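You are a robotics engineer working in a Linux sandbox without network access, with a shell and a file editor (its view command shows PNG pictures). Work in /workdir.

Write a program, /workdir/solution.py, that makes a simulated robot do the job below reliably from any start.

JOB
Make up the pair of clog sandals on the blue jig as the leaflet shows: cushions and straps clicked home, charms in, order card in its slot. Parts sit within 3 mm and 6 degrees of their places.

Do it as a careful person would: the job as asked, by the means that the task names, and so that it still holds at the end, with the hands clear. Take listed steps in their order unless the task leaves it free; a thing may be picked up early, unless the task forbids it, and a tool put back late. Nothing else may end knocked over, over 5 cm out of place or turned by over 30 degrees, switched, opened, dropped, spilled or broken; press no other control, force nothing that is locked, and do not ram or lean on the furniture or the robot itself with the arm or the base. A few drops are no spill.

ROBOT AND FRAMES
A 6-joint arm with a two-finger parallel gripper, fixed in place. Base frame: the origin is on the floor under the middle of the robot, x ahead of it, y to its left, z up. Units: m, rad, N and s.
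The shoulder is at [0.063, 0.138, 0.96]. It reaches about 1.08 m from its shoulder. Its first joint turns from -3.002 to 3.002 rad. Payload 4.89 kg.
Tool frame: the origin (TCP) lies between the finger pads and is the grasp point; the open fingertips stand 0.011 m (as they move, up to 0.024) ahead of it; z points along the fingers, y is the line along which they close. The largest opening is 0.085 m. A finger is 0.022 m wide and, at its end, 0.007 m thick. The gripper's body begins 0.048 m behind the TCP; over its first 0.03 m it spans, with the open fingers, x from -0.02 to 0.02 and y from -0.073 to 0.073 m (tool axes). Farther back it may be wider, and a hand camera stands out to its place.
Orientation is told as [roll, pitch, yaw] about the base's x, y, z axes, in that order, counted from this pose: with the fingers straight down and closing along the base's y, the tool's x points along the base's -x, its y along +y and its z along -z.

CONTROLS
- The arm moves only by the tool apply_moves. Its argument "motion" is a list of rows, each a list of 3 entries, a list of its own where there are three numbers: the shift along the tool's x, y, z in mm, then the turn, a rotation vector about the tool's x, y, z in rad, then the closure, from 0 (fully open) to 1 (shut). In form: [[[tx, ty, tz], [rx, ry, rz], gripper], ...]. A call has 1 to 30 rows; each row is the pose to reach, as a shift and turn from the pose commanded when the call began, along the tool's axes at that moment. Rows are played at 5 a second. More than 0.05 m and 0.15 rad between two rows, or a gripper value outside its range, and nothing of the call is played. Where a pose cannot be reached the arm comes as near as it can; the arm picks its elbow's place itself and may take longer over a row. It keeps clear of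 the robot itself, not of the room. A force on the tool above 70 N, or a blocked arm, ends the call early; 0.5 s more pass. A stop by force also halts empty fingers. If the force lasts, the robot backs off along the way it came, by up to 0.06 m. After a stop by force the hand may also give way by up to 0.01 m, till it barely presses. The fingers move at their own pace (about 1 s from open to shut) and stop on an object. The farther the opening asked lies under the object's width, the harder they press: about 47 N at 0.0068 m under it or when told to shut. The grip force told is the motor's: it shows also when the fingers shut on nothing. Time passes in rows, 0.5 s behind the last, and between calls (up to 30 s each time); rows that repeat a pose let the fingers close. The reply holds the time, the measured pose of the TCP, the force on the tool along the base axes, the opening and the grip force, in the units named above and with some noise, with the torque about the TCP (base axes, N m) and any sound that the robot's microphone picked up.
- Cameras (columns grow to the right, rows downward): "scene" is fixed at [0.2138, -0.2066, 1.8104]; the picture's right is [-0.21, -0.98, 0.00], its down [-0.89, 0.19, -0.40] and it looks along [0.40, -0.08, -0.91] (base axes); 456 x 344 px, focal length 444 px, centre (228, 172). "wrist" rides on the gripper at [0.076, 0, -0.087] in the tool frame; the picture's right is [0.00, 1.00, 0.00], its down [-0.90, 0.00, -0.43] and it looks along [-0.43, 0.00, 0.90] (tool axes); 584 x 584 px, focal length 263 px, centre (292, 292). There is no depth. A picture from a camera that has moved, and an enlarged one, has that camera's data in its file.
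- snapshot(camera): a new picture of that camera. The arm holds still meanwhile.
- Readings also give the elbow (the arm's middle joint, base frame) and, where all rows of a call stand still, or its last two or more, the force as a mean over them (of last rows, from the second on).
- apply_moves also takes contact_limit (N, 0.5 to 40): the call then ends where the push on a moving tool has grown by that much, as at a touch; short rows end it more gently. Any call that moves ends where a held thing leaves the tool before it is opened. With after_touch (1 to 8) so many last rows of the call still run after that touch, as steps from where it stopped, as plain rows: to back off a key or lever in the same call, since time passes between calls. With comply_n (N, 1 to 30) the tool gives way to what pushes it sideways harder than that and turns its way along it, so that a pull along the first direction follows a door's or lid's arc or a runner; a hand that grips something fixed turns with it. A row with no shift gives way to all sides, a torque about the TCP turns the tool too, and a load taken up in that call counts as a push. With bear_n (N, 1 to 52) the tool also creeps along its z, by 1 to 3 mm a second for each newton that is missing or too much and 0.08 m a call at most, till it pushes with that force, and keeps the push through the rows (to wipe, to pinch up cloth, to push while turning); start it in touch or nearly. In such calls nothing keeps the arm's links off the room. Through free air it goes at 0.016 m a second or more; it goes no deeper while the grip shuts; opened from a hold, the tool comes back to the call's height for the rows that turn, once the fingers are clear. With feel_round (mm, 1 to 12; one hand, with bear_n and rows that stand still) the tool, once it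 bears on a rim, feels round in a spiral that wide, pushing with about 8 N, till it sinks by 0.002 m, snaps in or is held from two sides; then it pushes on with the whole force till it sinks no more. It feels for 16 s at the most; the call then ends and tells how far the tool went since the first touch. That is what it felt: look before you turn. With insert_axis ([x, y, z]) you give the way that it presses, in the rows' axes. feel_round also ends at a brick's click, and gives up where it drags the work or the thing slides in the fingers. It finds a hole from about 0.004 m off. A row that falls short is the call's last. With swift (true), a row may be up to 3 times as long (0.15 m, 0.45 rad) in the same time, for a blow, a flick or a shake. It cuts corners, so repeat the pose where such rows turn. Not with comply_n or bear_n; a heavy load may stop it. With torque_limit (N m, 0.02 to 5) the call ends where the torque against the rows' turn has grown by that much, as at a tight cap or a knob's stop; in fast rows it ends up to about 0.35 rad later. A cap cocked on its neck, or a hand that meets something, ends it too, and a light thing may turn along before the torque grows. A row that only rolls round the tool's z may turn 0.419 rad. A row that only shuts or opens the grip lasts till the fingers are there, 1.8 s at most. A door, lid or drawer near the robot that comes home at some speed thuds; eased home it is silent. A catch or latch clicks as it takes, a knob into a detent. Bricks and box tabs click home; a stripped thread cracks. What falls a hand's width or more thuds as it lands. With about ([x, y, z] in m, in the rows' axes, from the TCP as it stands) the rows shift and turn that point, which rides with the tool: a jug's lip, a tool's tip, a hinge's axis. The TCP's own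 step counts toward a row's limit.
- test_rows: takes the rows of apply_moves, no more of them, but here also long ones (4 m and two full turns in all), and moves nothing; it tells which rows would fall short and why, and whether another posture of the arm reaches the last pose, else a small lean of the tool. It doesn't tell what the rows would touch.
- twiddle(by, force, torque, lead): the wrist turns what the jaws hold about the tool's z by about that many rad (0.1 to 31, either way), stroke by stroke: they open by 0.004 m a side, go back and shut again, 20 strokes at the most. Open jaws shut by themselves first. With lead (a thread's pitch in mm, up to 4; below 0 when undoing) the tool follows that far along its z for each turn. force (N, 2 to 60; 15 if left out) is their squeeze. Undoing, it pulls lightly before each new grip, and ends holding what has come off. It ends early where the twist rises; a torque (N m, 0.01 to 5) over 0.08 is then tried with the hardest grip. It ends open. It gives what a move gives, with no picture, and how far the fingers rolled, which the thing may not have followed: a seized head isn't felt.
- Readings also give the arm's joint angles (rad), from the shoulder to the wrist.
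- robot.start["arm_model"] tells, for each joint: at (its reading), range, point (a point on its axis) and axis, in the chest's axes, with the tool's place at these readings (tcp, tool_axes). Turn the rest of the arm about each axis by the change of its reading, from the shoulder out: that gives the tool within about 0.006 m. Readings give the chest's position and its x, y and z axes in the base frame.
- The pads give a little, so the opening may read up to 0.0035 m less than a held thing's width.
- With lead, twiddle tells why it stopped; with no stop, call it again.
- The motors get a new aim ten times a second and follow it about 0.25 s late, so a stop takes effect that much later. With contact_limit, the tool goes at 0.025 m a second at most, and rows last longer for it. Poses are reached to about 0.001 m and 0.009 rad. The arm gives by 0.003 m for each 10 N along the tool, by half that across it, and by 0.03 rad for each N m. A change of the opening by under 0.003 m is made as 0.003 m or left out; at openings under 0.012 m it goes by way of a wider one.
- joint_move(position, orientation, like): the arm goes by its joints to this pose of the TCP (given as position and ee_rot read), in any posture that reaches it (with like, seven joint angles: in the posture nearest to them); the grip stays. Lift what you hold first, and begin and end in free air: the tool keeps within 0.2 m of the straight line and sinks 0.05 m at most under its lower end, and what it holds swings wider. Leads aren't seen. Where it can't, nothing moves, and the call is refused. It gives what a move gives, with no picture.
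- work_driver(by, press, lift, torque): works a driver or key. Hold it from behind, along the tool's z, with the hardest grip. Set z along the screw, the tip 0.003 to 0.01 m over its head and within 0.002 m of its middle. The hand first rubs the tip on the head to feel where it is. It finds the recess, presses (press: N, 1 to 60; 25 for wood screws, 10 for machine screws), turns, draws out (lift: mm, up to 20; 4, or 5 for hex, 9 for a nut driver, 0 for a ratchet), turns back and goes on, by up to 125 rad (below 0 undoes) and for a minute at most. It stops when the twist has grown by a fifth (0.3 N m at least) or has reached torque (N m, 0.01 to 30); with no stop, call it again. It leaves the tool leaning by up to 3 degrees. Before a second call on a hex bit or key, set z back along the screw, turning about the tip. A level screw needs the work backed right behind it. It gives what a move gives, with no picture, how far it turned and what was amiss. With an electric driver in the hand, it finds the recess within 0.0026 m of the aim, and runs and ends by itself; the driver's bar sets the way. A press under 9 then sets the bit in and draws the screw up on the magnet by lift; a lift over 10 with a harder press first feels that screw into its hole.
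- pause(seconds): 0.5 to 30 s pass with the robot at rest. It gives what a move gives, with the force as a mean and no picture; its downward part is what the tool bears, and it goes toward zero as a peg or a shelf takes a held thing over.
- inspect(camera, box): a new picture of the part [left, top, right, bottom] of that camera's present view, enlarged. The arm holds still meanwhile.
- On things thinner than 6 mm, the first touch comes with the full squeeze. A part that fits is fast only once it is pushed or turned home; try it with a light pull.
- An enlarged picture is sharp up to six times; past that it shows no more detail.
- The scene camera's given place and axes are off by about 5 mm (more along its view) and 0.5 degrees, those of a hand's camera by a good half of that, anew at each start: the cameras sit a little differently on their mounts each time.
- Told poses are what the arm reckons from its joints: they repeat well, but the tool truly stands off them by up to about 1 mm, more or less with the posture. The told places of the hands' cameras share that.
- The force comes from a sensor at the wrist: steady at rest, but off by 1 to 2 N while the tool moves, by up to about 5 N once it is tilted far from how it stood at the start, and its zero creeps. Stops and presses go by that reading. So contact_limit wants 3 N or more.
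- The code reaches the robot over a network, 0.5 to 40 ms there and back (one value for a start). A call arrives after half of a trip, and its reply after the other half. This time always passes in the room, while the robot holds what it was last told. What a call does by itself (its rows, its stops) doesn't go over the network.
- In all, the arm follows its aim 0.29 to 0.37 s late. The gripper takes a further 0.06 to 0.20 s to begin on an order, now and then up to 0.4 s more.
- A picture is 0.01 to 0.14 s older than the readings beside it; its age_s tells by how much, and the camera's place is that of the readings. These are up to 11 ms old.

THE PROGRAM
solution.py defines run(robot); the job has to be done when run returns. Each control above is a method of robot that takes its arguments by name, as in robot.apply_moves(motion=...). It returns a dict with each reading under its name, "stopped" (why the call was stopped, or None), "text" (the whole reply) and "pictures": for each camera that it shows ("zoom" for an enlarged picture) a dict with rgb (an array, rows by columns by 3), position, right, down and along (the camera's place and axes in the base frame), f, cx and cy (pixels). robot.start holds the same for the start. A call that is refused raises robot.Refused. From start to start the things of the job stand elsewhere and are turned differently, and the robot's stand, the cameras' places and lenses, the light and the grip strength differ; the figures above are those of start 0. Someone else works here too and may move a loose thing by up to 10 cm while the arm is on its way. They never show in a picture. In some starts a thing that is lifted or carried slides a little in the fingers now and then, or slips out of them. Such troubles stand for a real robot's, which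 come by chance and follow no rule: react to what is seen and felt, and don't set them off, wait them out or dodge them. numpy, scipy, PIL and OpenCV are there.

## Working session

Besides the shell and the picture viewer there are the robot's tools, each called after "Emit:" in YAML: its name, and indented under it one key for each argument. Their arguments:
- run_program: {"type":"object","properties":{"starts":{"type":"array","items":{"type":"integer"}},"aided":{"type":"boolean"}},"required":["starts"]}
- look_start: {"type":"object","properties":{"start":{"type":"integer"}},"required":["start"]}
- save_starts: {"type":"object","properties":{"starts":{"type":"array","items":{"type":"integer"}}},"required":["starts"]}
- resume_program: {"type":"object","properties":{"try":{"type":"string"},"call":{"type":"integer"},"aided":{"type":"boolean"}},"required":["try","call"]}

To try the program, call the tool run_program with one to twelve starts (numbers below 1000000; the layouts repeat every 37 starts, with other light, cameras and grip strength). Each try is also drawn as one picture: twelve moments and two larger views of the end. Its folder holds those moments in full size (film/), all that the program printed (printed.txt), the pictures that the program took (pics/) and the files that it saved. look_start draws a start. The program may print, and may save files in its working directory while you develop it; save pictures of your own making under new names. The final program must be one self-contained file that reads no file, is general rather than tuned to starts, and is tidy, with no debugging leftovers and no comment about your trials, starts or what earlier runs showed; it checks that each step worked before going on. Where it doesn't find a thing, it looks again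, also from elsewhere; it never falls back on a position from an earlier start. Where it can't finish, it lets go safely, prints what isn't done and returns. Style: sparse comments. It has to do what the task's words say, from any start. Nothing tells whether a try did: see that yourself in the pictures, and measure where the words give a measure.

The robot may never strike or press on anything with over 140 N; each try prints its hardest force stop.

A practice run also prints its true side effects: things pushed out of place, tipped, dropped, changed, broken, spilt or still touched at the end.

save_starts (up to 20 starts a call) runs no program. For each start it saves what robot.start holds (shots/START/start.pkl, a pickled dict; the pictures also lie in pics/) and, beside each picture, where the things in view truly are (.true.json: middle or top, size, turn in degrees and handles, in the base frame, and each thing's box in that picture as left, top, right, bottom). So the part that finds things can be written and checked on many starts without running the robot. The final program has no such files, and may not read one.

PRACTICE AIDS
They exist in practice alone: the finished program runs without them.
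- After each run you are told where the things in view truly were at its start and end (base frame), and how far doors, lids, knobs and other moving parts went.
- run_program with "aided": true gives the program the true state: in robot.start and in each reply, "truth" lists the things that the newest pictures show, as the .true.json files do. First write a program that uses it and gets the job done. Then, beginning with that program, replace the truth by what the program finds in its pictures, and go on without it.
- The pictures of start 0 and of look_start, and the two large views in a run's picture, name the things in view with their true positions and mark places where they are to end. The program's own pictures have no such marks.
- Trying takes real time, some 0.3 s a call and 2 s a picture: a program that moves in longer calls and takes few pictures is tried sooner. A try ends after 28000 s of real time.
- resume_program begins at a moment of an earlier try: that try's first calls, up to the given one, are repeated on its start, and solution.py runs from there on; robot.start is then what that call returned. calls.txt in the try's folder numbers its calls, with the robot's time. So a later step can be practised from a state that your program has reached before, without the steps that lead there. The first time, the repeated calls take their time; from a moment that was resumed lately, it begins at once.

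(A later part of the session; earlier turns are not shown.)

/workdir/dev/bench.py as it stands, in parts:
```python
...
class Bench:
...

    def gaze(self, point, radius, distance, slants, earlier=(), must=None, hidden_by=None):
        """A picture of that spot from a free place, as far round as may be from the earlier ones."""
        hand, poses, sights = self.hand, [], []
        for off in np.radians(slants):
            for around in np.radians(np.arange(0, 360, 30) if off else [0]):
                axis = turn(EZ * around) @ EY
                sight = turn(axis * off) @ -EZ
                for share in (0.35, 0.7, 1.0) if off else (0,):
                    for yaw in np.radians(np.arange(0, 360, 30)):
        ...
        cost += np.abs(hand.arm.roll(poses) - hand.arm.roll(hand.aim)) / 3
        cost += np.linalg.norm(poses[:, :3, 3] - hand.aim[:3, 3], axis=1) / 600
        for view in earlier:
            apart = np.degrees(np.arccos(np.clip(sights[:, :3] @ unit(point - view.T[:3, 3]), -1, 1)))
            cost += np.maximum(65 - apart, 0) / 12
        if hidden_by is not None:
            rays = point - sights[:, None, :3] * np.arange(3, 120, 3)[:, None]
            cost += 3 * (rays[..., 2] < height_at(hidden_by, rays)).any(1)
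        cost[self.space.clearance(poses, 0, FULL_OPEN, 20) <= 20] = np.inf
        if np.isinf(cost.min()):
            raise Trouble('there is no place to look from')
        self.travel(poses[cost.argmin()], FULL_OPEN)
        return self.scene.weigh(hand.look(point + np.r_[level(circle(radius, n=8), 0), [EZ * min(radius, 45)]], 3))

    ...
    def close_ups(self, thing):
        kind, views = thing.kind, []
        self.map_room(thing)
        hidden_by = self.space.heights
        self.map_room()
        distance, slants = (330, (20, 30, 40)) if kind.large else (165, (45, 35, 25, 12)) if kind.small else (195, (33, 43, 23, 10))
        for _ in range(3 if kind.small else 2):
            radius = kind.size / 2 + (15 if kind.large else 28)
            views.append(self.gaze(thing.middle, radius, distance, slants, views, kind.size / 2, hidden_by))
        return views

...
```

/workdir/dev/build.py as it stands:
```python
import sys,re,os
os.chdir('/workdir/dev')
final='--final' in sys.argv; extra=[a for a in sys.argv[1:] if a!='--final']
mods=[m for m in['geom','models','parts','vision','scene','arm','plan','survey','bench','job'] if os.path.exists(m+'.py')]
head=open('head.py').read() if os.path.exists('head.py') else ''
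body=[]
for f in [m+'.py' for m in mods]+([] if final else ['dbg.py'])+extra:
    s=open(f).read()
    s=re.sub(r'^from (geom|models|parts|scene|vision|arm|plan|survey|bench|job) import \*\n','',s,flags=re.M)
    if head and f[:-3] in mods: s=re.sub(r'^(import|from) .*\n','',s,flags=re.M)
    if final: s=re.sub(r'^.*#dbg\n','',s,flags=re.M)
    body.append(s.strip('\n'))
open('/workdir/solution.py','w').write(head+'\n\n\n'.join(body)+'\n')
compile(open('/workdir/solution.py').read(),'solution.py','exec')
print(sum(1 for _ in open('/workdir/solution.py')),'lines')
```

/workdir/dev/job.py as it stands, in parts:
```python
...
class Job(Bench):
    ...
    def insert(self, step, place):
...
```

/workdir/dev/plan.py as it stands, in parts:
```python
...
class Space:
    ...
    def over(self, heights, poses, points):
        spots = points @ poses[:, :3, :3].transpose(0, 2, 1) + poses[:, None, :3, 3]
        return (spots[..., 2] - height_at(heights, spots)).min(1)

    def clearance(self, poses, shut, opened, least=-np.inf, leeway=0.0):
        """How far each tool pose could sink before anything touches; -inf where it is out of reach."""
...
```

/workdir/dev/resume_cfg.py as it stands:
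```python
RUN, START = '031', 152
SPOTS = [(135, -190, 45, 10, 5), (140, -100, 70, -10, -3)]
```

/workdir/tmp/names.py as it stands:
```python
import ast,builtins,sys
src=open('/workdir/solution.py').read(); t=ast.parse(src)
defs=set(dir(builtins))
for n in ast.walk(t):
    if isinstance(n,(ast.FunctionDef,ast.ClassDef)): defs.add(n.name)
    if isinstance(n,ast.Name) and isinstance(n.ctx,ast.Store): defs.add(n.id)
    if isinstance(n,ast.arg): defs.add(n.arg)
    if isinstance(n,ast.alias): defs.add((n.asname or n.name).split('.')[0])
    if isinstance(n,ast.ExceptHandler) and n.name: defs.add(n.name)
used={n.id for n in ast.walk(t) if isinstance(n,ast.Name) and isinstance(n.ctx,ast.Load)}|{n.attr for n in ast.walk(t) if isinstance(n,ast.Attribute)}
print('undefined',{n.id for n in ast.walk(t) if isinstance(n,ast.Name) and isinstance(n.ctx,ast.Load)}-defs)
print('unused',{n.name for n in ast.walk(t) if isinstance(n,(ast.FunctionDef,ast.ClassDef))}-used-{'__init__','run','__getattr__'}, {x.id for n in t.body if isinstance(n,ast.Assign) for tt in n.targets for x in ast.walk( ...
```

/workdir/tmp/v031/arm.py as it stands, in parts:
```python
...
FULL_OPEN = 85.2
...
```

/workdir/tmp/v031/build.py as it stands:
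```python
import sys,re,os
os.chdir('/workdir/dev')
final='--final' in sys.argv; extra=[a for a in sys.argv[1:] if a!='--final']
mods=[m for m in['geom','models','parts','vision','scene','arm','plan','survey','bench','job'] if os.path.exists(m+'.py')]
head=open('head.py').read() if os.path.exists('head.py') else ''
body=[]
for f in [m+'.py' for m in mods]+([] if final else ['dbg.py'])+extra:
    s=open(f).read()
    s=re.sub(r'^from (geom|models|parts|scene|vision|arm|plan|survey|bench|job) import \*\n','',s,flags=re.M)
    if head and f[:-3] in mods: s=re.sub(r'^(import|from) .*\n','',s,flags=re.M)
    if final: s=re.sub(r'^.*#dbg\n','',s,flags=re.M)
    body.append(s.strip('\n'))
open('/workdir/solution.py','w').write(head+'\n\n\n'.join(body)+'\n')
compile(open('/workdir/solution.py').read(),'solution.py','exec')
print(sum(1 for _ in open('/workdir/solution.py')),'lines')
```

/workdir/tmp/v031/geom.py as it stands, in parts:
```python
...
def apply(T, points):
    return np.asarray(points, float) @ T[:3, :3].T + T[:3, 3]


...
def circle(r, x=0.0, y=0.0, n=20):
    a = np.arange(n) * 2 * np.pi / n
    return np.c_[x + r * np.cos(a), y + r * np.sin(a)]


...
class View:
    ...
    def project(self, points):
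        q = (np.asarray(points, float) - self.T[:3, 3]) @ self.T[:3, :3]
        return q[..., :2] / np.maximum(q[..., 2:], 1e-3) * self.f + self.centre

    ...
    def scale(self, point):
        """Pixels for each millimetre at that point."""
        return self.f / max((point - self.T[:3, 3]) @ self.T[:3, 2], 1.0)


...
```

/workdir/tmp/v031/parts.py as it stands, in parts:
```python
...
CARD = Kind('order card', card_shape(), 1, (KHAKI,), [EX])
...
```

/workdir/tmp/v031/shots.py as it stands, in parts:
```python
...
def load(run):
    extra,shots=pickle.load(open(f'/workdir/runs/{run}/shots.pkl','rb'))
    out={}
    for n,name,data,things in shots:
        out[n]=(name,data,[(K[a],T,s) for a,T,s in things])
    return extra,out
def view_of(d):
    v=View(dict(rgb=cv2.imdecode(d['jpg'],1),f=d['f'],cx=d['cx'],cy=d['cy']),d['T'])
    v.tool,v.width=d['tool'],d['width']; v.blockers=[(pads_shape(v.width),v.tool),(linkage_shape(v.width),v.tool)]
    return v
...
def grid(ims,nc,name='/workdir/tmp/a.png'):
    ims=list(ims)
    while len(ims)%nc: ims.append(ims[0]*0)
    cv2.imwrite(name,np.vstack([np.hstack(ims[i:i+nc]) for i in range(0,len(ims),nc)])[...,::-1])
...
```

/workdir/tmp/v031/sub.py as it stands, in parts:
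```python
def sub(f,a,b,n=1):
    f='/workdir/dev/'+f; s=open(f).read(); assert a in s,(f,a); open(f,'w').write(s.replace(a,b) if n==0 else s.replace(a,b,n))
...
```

```bash
cd /workdir; d=$(ls -d runs/*_start152 | tail -1); echo $d; cut -c1-150 $d/log.txt
```

```text
runs/035_start152
c2 at [-73.0 -165.8 26.5]r[-49.2 -173.0 -0.4] [1.9 -0.3 0.3] roll 0.00
c2 [-179.5 -390.0 0.0] [False, False] [-inf -inf] [array([0.76022219, 0.76022219]), array([17.1805202, 17.1805202])]
c2 [-179.5 -300.0 0.0] [False, False] [-inf -inf] [array([0.76022219, 0.76022219]), array([17.1805202, 17.1805202])]
c2 [-179.5 300.0 0.0] [True, True] [0.8 0.8] [array([0.76022219, 0.76022219]), array([17.1805202, 17.1805202])]
c2 [-179.5 390.0 0.0] [True, True] [0.8 0.8] [array([0.76022219, 0.76022219]), array([17.1805202, 17.1805202])]
c2 [-90.0 -439.7 0.0] [False, False] [-inf -inf] [array([0.76022219, 0.76022219]), array([2.33180752, 2.33180752])]
c6 width 22 dir [-0.9 0.5 0.0] touch [-72.5 -166.0 26.6] [1.5 0.1 2.5]
c7     [-2.0 1.1 -0.2] [2.5 -0.5 2.3] 22.00 
c8     [-4.7 2.8 -0.2] [2.5 -0.7 2.8] 22.00 
c9     [-8.0 4.7 -0.1] [1.3 -0.2 5.2] 22.00 
c10     [-10.0 6.4 -0.3] [1.8 -0.1 3.7] 22.00 
c11    TRUTH [-80.4 -162.6 2.0] yaw 88.97 tilt 90
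c14 width 22 dir [0.9 -0.5 -0.0] touch [-82.5 -159.7 26.5] [0.5 -0.1 2.8]
c15     [2.0 -1.3 -0.1] [1.2 -0.4 2.7] 22.00 stopped in row 3: the force on the tool changed by
c16     [4.0 -2.3 0.0] [-0.3 0.8 3.5] 22.00 
c17     [4.6 -2.5 0.0] [0.9 0.9 3.0] 22.00 stopped in row 3: the force on the tool changed by
c18     [7.1 -3.7 0.0] [-0.1 0.8 3.1] 22.00 
c19    TRUTH [-76.9 -164.7 2.0] yaw 88.97 tilt 90
c22 width 22 dir [0.5 0.9 0.0] touch [-75.2 -163.8 26.5] [1.1 0.4 2.9]
c23     [1.3 2.8 0.0] [1.1 -0.3 4.5] 22.00 stopped in row 3: the force on the tool changed by
c24     [1.1 3.3 0.2] [0.4 1.2 0.6] 22.00 stopped in row 3: the force on the tool passed its
c25     [2.5 6.0 0.0] [1.6 0.1 0.2] 22.00 
c26     [4.0 8.6 0.1] [1.6 -0.2 -0.3] 22.00 
c27    TRUTH [-76.2 -164.0 2.0] yaw 88.97 tilt 90
c30 width 22 dir [-0.5 -0.9 -0.0] touch [-70.8 -155.6 26.4] [0.9 -0.2 3.0]
c31     [-1.6 -2.7 0.3] [-0.1 2.1 5.3] 22.00 
c32     [-3.3 -5.5 0.2] [1.2 1.3 3.5] 22.00 
c33     [-5.0 -7.6 -0.0] [2.5 -0.4 3.0] 22.00 
c34     [-6.5 -9.5 0.4] [1.3 -0.3 -0.1] 22.00 stopped in row 3: the force on the tool passed its
c35    TRUTH [-79.0 -169.7 2.0] yaw 88.97 tilt 90
c38 width 0 dir [0.5 0.9 0.0] touch [-77.5 -165.0 26.4] [1.8 -0.2 2.7]
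c39     [1.1 2.4 -0.4] [0.9 -0.6 3.2] 0.00 
c40     [3.4 5.4 0.0] [0.8 -1.0 3.2] 0.00 
c41     [4.5 7.9 -0.2] [0.5 -1.1 2.7] 0.00 
c42     [6.4 10.1 -0.1] [-0.1 -1.1 3.6] 0.00 
c43    TRUTH [-73.3 -162.6 2.0] yaw 88.97 tilt 90
c46 width 0 dir [-0.5 -0.9 -0.0] touch [-70.8 -154.4 26.3] [1.3 -0.6 3.0]
c47     [-1.8 -2.8 0.0] [1.8 1.2 2.8] 0.00 
c48     [-3.2 -5.3 0.0] [1.3 1.4 3.3] 0.00 
c49     [-4.8 -7.8 -0.1] [1.8 1.6 2.6] 0.00 
c50     [-6.2 -9.9 0.1] [0.6 1.5 3.3] 0.00 
c51    TRUTH [-76.2 -168.3 2.0] yaw 89.97 tilt 90
```

```bash
cd /workdir/dev; mkdir -p ../tmp/vcard && cp *.py ../tmp/vcard/; cp ../tmp/v031/job.py ../tmp/v031/plan.py .; cat > e1.py <<'E'
from sub import *
sub('bench.py','earlier=(), must=None, hidden_by=None):','earlier=(), must=None, hidden_by=None, face=None):')
sub('bench.py','''        cost[self.space.clearance(poses, 0, FULL_OPEN, 20) <= 20]''','''        if face is not None:
            cost += 3 * (np.abs(sights[:, :3] @ face) < 0.3)
        cost[self.space.clearance(poses, 0, FULL_OPEN, 20) <= 20]''')
sub('bench.py','''        for _ in range(3 if kind.small else 2):
            radius = kind.size / 2 + (15 if kind.large else 28)
            views.append(self.gaze(thing.middle, radius, distance, slants, views, kind.size / 2, hidden_by))''','''        radius, face = kind.size / 2 + (15 if kind.large else 28), thing.T[:3, 0] if kind is CARD else None
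        for _ in range(3 if kind.small else 2):
            views.append(self.gaze(thing.middle, radius, distance, slants, views, kind.size / 2, hidden_by, face))''')
E
python3 e1.py && rm e1.py; cd ..; python3 dev/build.py --final; python3 tmp/names.py; python3 dev/build.py
cat > tmp/cards.py <<'E'
import sys; sys.path.insert(0,'/workdir/dev')
from shots import *
ims=[]
e,S=load('034_start152')
for n in (7,25,69,77):
    name,data,things=S[n]
    v=view_of(data[0]); k,T,_=things[0]
    im=over(v,things,300,'%d'%n,(apply(T,k.middle),45))
    c=apply(T,k.middle); z=300/(2*45*v.scale(c)); q=(v.project(apply(T,[0,0,45]))-v.project(c))*z+150
    cv2.circle(im,tuple(np.int32(q)),6,(255,0,0),-1); ims.append(im)
grid(ims,4)
E
OMP_NUM_THREADS=1 python3 tmp/cards.py
```

```text
2279 lines
undefined set()
unused set() set()
2406 lines
```

View /workdir/tmp/a.png

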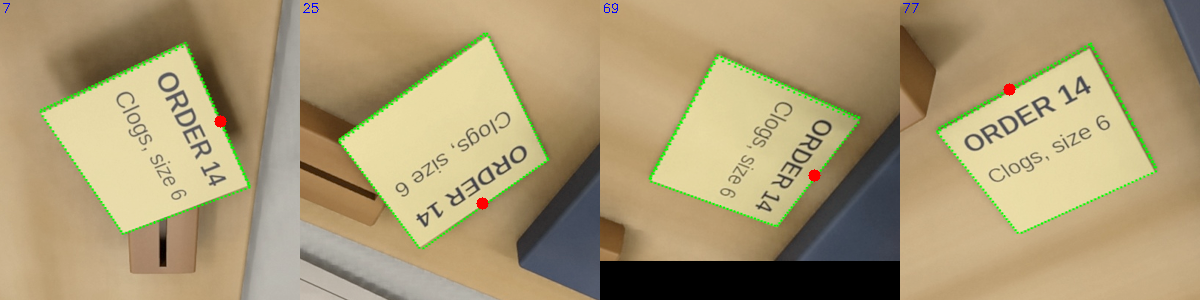

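```bash
cd /workdir; python3 dev/build.py --final; python3 tmp/names.py; grep -n "open(\|pickle\|truth\|dbg\|STATE\|traceback" solution.py; grep -n "#" solution.py; md5sum solution.py; cp solution.py tmp/final_a.py
```

```text
2279 lines
undefined set()
unused set() set()
290:# Along the right sole: x, the two sides' y, top and bottom.
570:# For each paint, against the board: mean brightness, redness and yellowness (as logarithms), their spreads,
571:# and how redness follows brightness and yellowness follows both.
2049:            # The arm yields slantwise; giving way to the sideways force keeps the jig from being dragged.
7288e779b46ba11c115d0e9c139370c4  solution.py
```

Emit:
run_program:
  starts: [20,21,22,23,24,25,26,27]
  aided: false

```text
start 20: the program ran to its end; ended at 1273 s after 671 calls; force stops 0; side effects: none; picture: runs/036_start20/film.png
truly, at the start (base frame, m): pinned heel tip middle [0.689, 0.018, 0.771], turned -45.0 degrees; clog heel middle [0.819, -0.03, 0.757], turned 45.0 degrees; left clog sole middle [0.686, -0.127, 0.769], turned -45.0 degrees; daisy charm middle [0.761, -0.272, 0.759], turned -56.0 degrees; daisy charm middle [1.021, -0.109, 0.75], turned -27.0 degrees; stud charm middle [0.854, 0.038, 0.759], turned 62.0 degrees; pinned heel tip middle [0.228, -0.418, 0.771], turned 28.0 degrees; clog heel middle [0.295, -0.521, 0.757], turned 15.0 degrees; right clog sole middle [0.403, -0.41, 0.769], turned -45.0 degrees; daisy charm middle [0.385, -0.503, 0.759], turned 28.0 degrees; order card middle [0.527, -0.534, 0.774], turned -135.0 degrees; heel cushion middle [0.785, 0.095, 0.753], turned 140.0 degrees; heel cushion middle [0.153, -0.465, 0.753], turned -93.0 degrees; toe strap middle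 [0.825, -0.108, 0.769], turned -45.0 degrees; toe strap middle [0.488, -0.633, 0.76], turned -6.0 degrees; instep strap middle [0.884, -0.195, 0.761], turned -16.0 degrees
truly, at the end (base frame, m): pinned heel tip middle [0.535, -0.181, 0.785], turned -45.0 degrees; clog heel middle [0.535, -0.181, 0.779], turned -45.0 degrees; left clog sole middle [0.598, -0.243, 0.783], turned -45.0 degrees; daisy charm middle [0.656, -0.287, 0.817], turned -44.0 degrees; daisy charm middle [0.563, -0.381, 0.817], turned -90.0 degrees; stud charm middle [0.617, -0.257, 0.827], turned -11.0 degrees; pinned heel tip middle [0.456, -0.261, 0.785], turned -45.0 degrees; clog heel middle [0.456, -0.261, 0.779], turned -45.0 degrees; right clog sole middle [0.519, -0.323, 0.783], turned -45.0 degrees; daisy charm middle [0.582, -0.362, 0.817], turned 46.0 degrees; daisy charm middle [0.637, -0.306, 0.817], turned -45.0 degrees; stud charm middle [0.533, -0.343, 0.827], turned 31.0 degrees; order card middle [0.661, -0.386, 0.787], turned -135.0 degrees; heel cushion middle [0.536, -0.181, 0.808], turned -44.0 degrees; heel cushion middle [0.457, -0.261, 0.808], turned -45.0 degrees; toe strap middle [0.647, -0.296, 0.795], turned 135.0 degrees
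The sandals are made up.

start 21: the program ran to its end; ended at 1130 s after 626 calls; force stops 0; side effects: none; picture: runs/036_start21/film.png
truly, at the start (base frame, m): pinned heel tip middle [0.583, 0.053, 0.771], turned -45.0 degrees; clog heel middle [0.647, -0.01, 0.757], turned -45.0 degrees; left clog sole middle [0.58, -0.091, 0.769], turned -45.0 degrees; daisy charm middle [0.738, 0.107, 0.75], turned -129.0 degrees; daisy charm middle [0.704, 0.028, 0.759], turned 94.0 degrees; stud charm middle [0.775, -0.037, 0.759], turned -118.0 degrees; pinned heel tip middle [0.162, -0.37, 0.771], turned 26.0 degrees; clog heel middle [0.215, -0.442, 0.757], turned -45.0 degrees; right clog sole middle [0.297, -0.375, 0.769], turned -45.0 degrees; daisy charm middle [0.427, -0.564, 0.75], turned 47.0 degrees; stud charm middle [0.295, -0.617, 0.759], turned -111.0 degrees; order card middle [0.421, -0.499, 0.774], turned -135.0 degrees; heel cushion middle [0.639, 0.146, 0.753], turned -79.0 degrees; heel cushion middle [0.032, -0.438, 0.753], turned -30.0 degrees; toe strap middle [0.799, -0.112, 0.764], turned -109.0 degrees; toe strap middle [0.258, -0.497, 0.764], turned -29.0 degrees
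truly, at the end (base frame, m): pinned heel tip middle [0.43, -0.145, 0.785], turned -45.0 degrees; clog heel middle [0.43, -0.145, 0.779], turned -45.0 degrees; left clog sole middle [0.493, -0.208, 0.783], turned -45.0 degrees; daisy charm middle [0.457, -0.346, 0.817], turned -135.0 degrees; daisy charm middle [0.551, -0.252, 0.817], turned -135.0 degrees; stud charm middle [0.513, -0.223, 0.827], turned -110.0 degrees; pinned heel tip middle [0.35, -0.225, 0.785], turned -45.0 degrees; clog heel middle [0.35, -0.226, 0.779], turned -44.0 degrees; right clog sole middle [0.413, -0.287, 0.783], turned -45.0 degrees; daisy charm middle [0.533, -0.27, 0.817], turned 45.0 degrees; daisy charm middle [0.476, -0.327, 0.817], turned 90.0 degrees; stud charm middle [0.428, -0.307, 0.827], turned 118.0 degrees; order card middle [0.556, -0.35, 0.787], turned -135.0 degrees; heel cushion middle [0.431, -0.145, 0.808], turned 135.0 degrees; heel cushion middle [0.35, -0.225, 0.808], turned -44.0 degrees; toe strap middle [0.542, -0.261, 0.795], turned -45.0 degrees
The sandals are made up.

start 22: the program ran to its end; ended at 985 s after 565 calls; force stops 0; side effects: none; picture: runs/036_start22/film.png
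truly, at the start (base frame, m): pinned heel tip middle [0.701, 0.11, 0.771], turned -46.0 degrees; clog heel middle [0.677, -0.018, 0.757], turned -144.0 degrees; left clog sole middle [0.58, -0.092, 0.769], turned -45.0 degrees; daisy charm middle [0.738, 0.057, 0.759], turned 31.0 degrees; daisy charm middle [0.709, -0.188, 0.759], turned 152.0 degrees; stud charm middle [0.82, 0.024, 0.75], turned 107.0 degrees; pinned heel tip middle [0.117, -0.373, 0.771], turned 122.0 degrees; clog heel middle [0.16, -0.491, 0.757], turned -173.0 degrees; right clog sole middle [0.297, -0.375, 0.769], turned -45.0 degrees; daisy charm middle [0.21, -0.617, 0.757], turned 137.0 degrees; daisy charm middle [0.413, -0.55, 0.759], turned 59.0 degrees; stud charm middle [0.259, -0.586, 0.759], turned 1.0 degrees; order card middle [0.421, -0.499, 0.774], turned -135.0 degrees; heel cushion middle [0.612, 0.134, 0.753], turned 61.0 degrees; heel cushion middle [0.085, -0.445, 0.753], turned -45.0 degrees; toe strap middle [0.719, -0.073, 0.769], turned -45.0 degrees
truly, at the end (base frame, m): clog heel middle [0.43, -0.145, 0.779], turned -45.0 degrees; left clog sole middle [0.493, -0.207, 0.783], turned -45.0 degrees; daisy charm middle [0.457, -0.345, 0.817], turned 90.0 degrees; daisy charm middle [0.552, -0.251, 0.817], turned -135.0 degrees; stud charm middle [0.513, -0.222, 0.827], turned -93.0 degrees; clog heel middle [0.35, -0.224, 0.779], turned -45.0 degrees; right clog sole middle [0.413, -0.287, 0.783], turned -45.0 degrees; daisy charm middle [0.476, -0.326, 0.817], turned -135.0 degrees; daisy charm middle [0.533, -0.27, 0.817], turned 1.0 degrees; stud charm middle [0.428, -0.307, 0.827], turned 1.0 degrees; order card middle [0.555, -0.351, 0.787], turned -135.0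 degrees; heel cushion middle [0.43, -0.145, 0.808], turned 136.0 degrees; heel cushion middle [0.351, -0.225, 0.808], turned -45.0 degrees; toe strap middle [0.542, -0.261, 0.795], turned 136.0 degrees; toe strap middle [0.467, -0.336, 0.795], turned -45.0 degrees; instep strap middle [0.513, -0.222, 0.8], turned -45.0 degrees
The sandals are made up.

start 23: the program ran to its end; ended at 1376 s after 715 calls; force stops 0; side effects: none; picture: runs/036_start23/film.png
truly, at the start (base frame, m): pinned heel tip middle [0.619, -0.001, 0.771], turned 68.0 degrees; clog heel middle [0.783, -0.138, 0.757], turned 82.0 degrees; left clog sole middle [0.651, -0.162, 0.769], turned -45.0 degrees; daisy charm middle [0.717, -0.076, 0.759], turned -174.0 degrees; daisy charm middle [0.694, 0.091, 0.759], turned -19.0 degrees; stud charm middle [0.734, 0.114, 0.749], turned 174.0 degrees; pinned heel tip middle [0.175, -0.469, 0.771], turned 106.0 degrees; clog heel middle [0.295, -0.554, 0.757], turned -47.0 degrees; right clog sole middle [0.359, -0.426, 0.769], turned -42.0 degrees; daisy charm middle [0.366, -0.71, 0.757], turned 127.0 degrees; daisy charm middle [0.163, -0.556, 0.759], turned -59.0 degrees; stud charm middle [0.29, -0.73, 0.75], turned -34.0 degrees; order card middle [0.492, -0.57, 0.774], turned -135.0 degrees; heel cushion middle [0.768, 0.034, 0.753], turned 98.0 degrees; heel cushion middle [0.191, -0.624, 0.751], turned 4.0 degrees; toe strap middle [0.869, -0.297, 0.76], turned -57.0 degrees
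truly, at the end (base frame, m): pinned heel tip middle [0.5, -0.216, 0.785], turned -45.0 degrees; clog heel middle [0.5, -0.216, 0.779], turned -45.0 degrees; left clog sole middle [0.562, -0.278, 0.783], turned -45.0 degrees; daisy charm middle [0.602, -0.341, 0.817], turned 135.0 degrees; daisy charm middle [0.621, -0.321, 0.817], turned -89.0 degrees; stud charm middle [0.582, -0.293, 0.827], turned 175.0 degrees; pinned heel tip middle [0.421, -0.295, 0.785], turned -44.0 degrees; right clog sole middle [0.483, -0.357, 0.783], turned -45.0 degrees; daisy charm middle [0.546, -0.398, 0.817], turned -46.0 degrees; daisy charm middle [0.527, -0.416, 0.817], turned -91.0 degrees; stud charm middle [0.498, -0.377, 0.827], turned -51.0 degrees; order card middle [0.625, -0.42, 0.787], turned -135.0 degrees; heel cushion middle [0.5, -0.216, 0.808], turned 135.0 degrees; heel cushion middle [0.421, -0.295, 0.808], turned 134.0 degrees; toe strap middle [0.612, -0.331, 0.795], turned 135.0 degrees; toe strap middle [0.536, -0.407, 0.795], turned -46.0 degrees
The sandals are made up.

start 24: the program ran to its end; ended at 1066 s after 595 calls; force stops 0; side effects: none; picture: runs/036_start24/film.png
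truly, at the start (base frame, m): pinned heel tip middle [0.631, -0.127, 0.771], turned 15.0 degrees; clog heel middle [0.718, -0.223, 0.757], turned -45.0 degrees; left clog sole middle [0.651, -0.304, 0.769], turned -45.0 degrees; daisy charm middle [0.873, -0.176, 0.748], turned -138.0 degrees; daisy charm middle [0.902, -0.303, 0.759], turned 125.0 degrees; stud charm middle [0.697, -0.099, 0.759], turned -108.0 degrees; pinned heel tip middle [0.232, -0.72, 0.771], turned -62.0 degrees; clog heel middle [0.18, -0.644, 0.757], turned -131.0 degrees; right clog sole middle [0.367, -0.587, 0.769], turned -45.0 degrees; daisy charm middle [0.134, -0.684, 0.759], turned -41.0 degrees; daisy charm middle [0.444, -0.806, 0.759], turned 65.0 degrees; stud charm middle [0.24, -0.602, 0.759], turned 52.0 degrees; order card middle [0.492, -0.711, 0.774], turned -135.0 degrees; heel cushion middle [0.779, -0.1, 0.753], turned -16.0 degrees; heel cushion middle [0.224, -0.575, 0.753], turned 26.0 degrees; toe strap middle [0.801, -0.267, 0.764], turned -118.0 degrees
truly, at the end (base frame, m): left clog sole middle [0.563, -0.42, 0.783], turned -45.0 degrees; daisy charm middle [0.621, -0.463, 0.817], turned 1.0 degrees; daisy charm middle [0.604, -0.482, 0.817], turned -134.0 degrees; stud charm middle [0.583, -0.435, 0.827], turned 69.0 degrees; pinned heel tip middle [0.421, -0.437, 0.785], turned -45.0 degrees; clog heel middle [0.421, -0.437, 0.779], turned -45.0 degrees; right clog sole middle [0.484, -0.499, 0.783], turned -45.0 degrees; daisy charm middle [0.528, -0.557, 0.817], turned 45.0 degrees; daisy charm middle [0.547, -0.538, 0.817], turned 45.0 degrees; stud charm middle [0.498, -0.519, 0.827], turned -19.0 degrees; order card middle [0.626, -0.563,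 0.787], turned -135.0 degrees; heel cushion middle [0.421, -0.437, 0.808], turned -45.0 degrees; heel cushion middle [0.501, -0.358, 0.808], turned 135.0 degrees; toe strap middle [0.613, -0.473, 0.795], turned 136.0 degrees; toe strap middle [0.537, -0.548, 0.795], turned -45.0 degrees; instep strap middle [0.583, -0.434, 0.8], turned 135.0 degrees
The sandals are made up.

start 25: the program ran to its end; ended at 1034 s after 600 calls; force stops 0; side effects: none; picture: runs/036_start25/film.png
truly, at the start (base frame, m): pinned heel tip middle [0.736, 0.037, 0.771], turned 5.0 degrees; clog heel middle [0.83, 0.141, 0.757], turned 44.0 degrees; left clog sole middle [0.686, -0.056, 0.769], turned -45.0 degrees; daisy charm middle [0.892, -0.037, 0.759], turned 170.0 degrees; daisy charm middle [0.923, -0.078, 0.759], turned -23.0 degrees; stud charm middle [0.997, -0.033, 0.759], turned -77.0 degrees; pinned heel tip middle [0.247, -0.331, 0.771], turned -15.0 degrees; clog heel middle [0.322, -0.406, 0.757], turned -45.0 degrees; right clog sole middle [0.403, -0.34, 0.769], turned -45.0 degrees; daisy charm middle [0.477, -0.561, 0.759], turned 174.0 degrees; daisy charm middle [0.291, -0.463, 0.759], turned -168.0 degrees; stud charm middle [0.513, -0.443, 0.759], turned 131.0 degrees; order card middle [0.527, -0.464, 0.774], turned -135.0 degrees; heel cushion middle [0.761, 0.187, 0.753], turned 105.0 degrees; heel cushion middle [0.153, -0.394, 0.753], turned -86.0 degrees; toe strap middle [0.825, -0.037, 0.769], turned -45.0 degrees
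truly, at the end (base frame, m): clog heel middle [0.455, -0.189, 0.779], turned -46.0 degrees; left clog sole middle [0.598, -0.172, 0.783], turned -46.0 degrees; daisy charm middle [0.656, -0.216, 0.817], turned -137.0 degrees; daisy charm middle [0.636, -0.235, 0.817], turned 134.0 degrees; stud charm middle [0.533, -0.27, 0.827], turned 86.0 degrees; pinned heel tip middle [0.455, -0.189, 0.785], turned -45.0 degrees; clog heel middle [0.535, -0.11, 0.779], turned -45.0 degrees; right clog sole middle [0.518, -0.251, 0.783], turned -44.0 degrees; daisy charm middle [0.581, -0.289, 0.817], turned 136.0 degrees; daisy charm middle [0.563, -0.309, 0.817], turned -134.0 degrees; stud charm middle [0.617, -0.187, 0.827], turned 122.0 degrees; order card middle [0.661, -0.315, 0.787], turned -135.0 degrees; heel cushion middle [0.536, -0.11, 0.808], turned 136.0 degrees; heel cushion middle [0.456, -0.189, 0.808], turned 134.0 degrees; toe strap middle [0.646, -0.225, 0.795], turned 134.0 degrees; toe strap middle [0.572, -0.299, 0.795], turned -45.0 degrees
The sandals are made up.

start 26: the program ran to its end; ended at 1139 s after 657 calls; force stops 0; side effects: none; picture: runs/036_start26/film.png
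truly, at the start (base frame, m): pinned heel tip middle [0.724, 0.172, 0.771], turned -131.0 degrees; clog heel middle [0.76, -0.007, 0.757], turned 109.0 degrees; left clog sole middle [0.651, -0.092, 0.769], turned -45.0 degrees; daisy charm middle [0.781, 0.063, 0.759], turned -164.0 degrees; daisy charm middle [0.937, -0.123, 0.75], turned -147.0 degrees; stud charm middle [0.901, -0.153, 0.75], turned 135.0 degrees; pinned heel tip middle [0.222, -0.378, 0.771], turned -45.0 degrees; clog heel middle [0.286, -0.442, 0.757], turned -45.0 degrees; right clog sole middle [0.367, -0.375, 0.769], turned -45.0 degrees; daisy charm middle [0.259, -0.49, 0.759], turned 35.0 degrees; daisy charm middle [0.112, -0.474, 0.75], turned -114.0 degrees; stud charm middle [0.523, -0.46, 0.759], turned -62.0 degrees; order card middle [0.492, -0.499, 0.774], turned -135.0 degrees; heel cushion middle [0.782, 0.12, 0.753], turned -119.0 degrees; heel cushion middle [0.173, -0.523, 0.753], turned -72.0 degrees; toe strap middle [0.864, -0.213, 0.76], turned -42.0 degrees
truly, at the end (base frame, m): pinned heel tip middle [0.42, -0.225, 0.785], turned -45.0 degrees; clog heel middle [0.501, -0.145, 0.779], turned -45.0 degrees; left clog sole middle [0.563, -0.207, 0.783], turned -45.0 degrees; daisy charm middle [0.621, -0.251, 0.817], turned 91.0 degrees; daisy charm middle [0.603, -0.271, 0.817], turned 1.0 degrees; stud charm middle [0.498, -0.308, 0.827], turned -80.0 degrees; pinned heel tip middle [0.501, -0.145, 0.785], turned -45.0 degrees; clog heel middle [0.42, -0.225, 0.779], turned -44.0 degrees; right clog sole middle [0.482, -0.288, 0.783], turned -45.0 degrees; daisy charm middle [0.546, -0.327, 0.817], turned 44.0 degrees; daisy charm middle [0.526, -0.346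, 0.817], turned 90.0 degrees; stud charm middle [0.583, -0.222, 0.827], turned 65.0 degrees; order card middle [0.626, -0.351, 0.787], turned -135.0 degrees; heel cushion middle [0.501, -0.145, 0.808], turned 135.0 degrees; heel cushion middle [0.421, -0.225, 0.808], turned 135.0 degrees; toe strap middle [0.612, -0.261, 0.795], turned 135.0 degrees
The sandals are made up.

start 27: the program ran to its end; ended at 1095 s after 606 calls; force stops 0; side effects: none; picture: runs/036_start27/film.png
truly, at the start (base frame, m): pinned heel tip middle [0.623, -0.011, 0.771], turned 133.0 degrees; clog heel middle [0.682, -0.116, 0.757], turned -45.0 degrees; left clog sole middle [0.615, -0.198, 0.769], turned -45.0 degrees; daisy charm middle [0.794, -0.309, 0.759], turned -98.0 degrees; stud charm middle [0.841, -0.208, 0.759], turned 134.0 degrees; pinned heel tip middle [0.187, -0.484, 0.771], turned -45.0 degrees; clog heel middle [0.251, -0.548, 0.757], turned -45.0 degrees; right clog sole middle [0.332, -0.481, 0.769], turned -45.0 degrees; daisy charm middle [0.161, -0.642, 0.759], turned -50.0 degrees; order card middle [0.457, -0.605, 0.774], turned -135.0 degrees; heel cushion middle [0.752, -0.176, 0.753], turned 102.0 degrees; heel cushion middle [0.074, -0.552, 0.753], turned 173.0 degrees; toe strap middle [0.745, -0.036, 0.764], turned -4.0 degrees; toe strap middle [0.313, -0.62, 0.769], turned -45.0 degrees; instep strap middle [0.818, -0.256, 0.761], turned -73.0 degrees; instep strap middle [0.357, -0.745, 0.761], turned -39.0 degrees
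truly, at the end (base frame, m): clog heel middle [0.465, -0.251, 0.779], turned -45.0 degrees; left clog sole middle [0.527, -0.313, 0.783], turned -45.0 degrees; daisy charm middle [0.566, -0.376, 0.817], turned -1.0 degrees; daisy charm middle [0.585, -0.357, 0.817], turned 89.0 degrees; stud charm middle [0.546, -0.328, 0.827], turned 70.0 degrees; pinned heel tip middle [0.386, -0.33, 0.785], turned -45.0 degrees; clog heel middle [0.386, -0.331, 0.779], turned -45.0 degrees; right clog sole middle [0.448, -0.393, 0.783], turned -45.0 degrees; daisy charm middle [0.511, -0.432, 0.817], turned 136.0 degrees; daisy charm middle [0.493, -0.451, 0.817], turned -44.0 degrees; stud charm middle [0.463, -0.413, 0.827], turned -143.0 degrees; order card middle [0.591, -0.456, 0.787], turned -136.0 degrees; heel cushion middle [0.465, -0.251, 0.808], turned -45.0 degrees; heel cushion middle [0.386, -0.331, 0.808], turned -45.0 degrees; toe strap middle [0.502, -0.442, 0.795], turned -44.0 degrees; toe strap middle [0.576, -0.366, 0.795], turned 134.0 degrees
The sandals are made up.
```

```bash
cd /workdir && md5sum solution.py tmp/final_a.py && wc -l solution.py && ls runs | tail -20
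```

```text
7288e779b46ba11c115d0e9c139370c4  solution.py
7288e779b46ba11c115d0e9c139370c4  tmp/final_a.py
2279 solution.py
030_start54
031_start148
031_start150
031_start152
031_start154
031_start156
031_start158
031_start160
031_start162
033_start152
034_start152
035_start152
036_start20
036_start21
036_start22
036_start23
036_start24
036_start25
036_start26
036_start27
```

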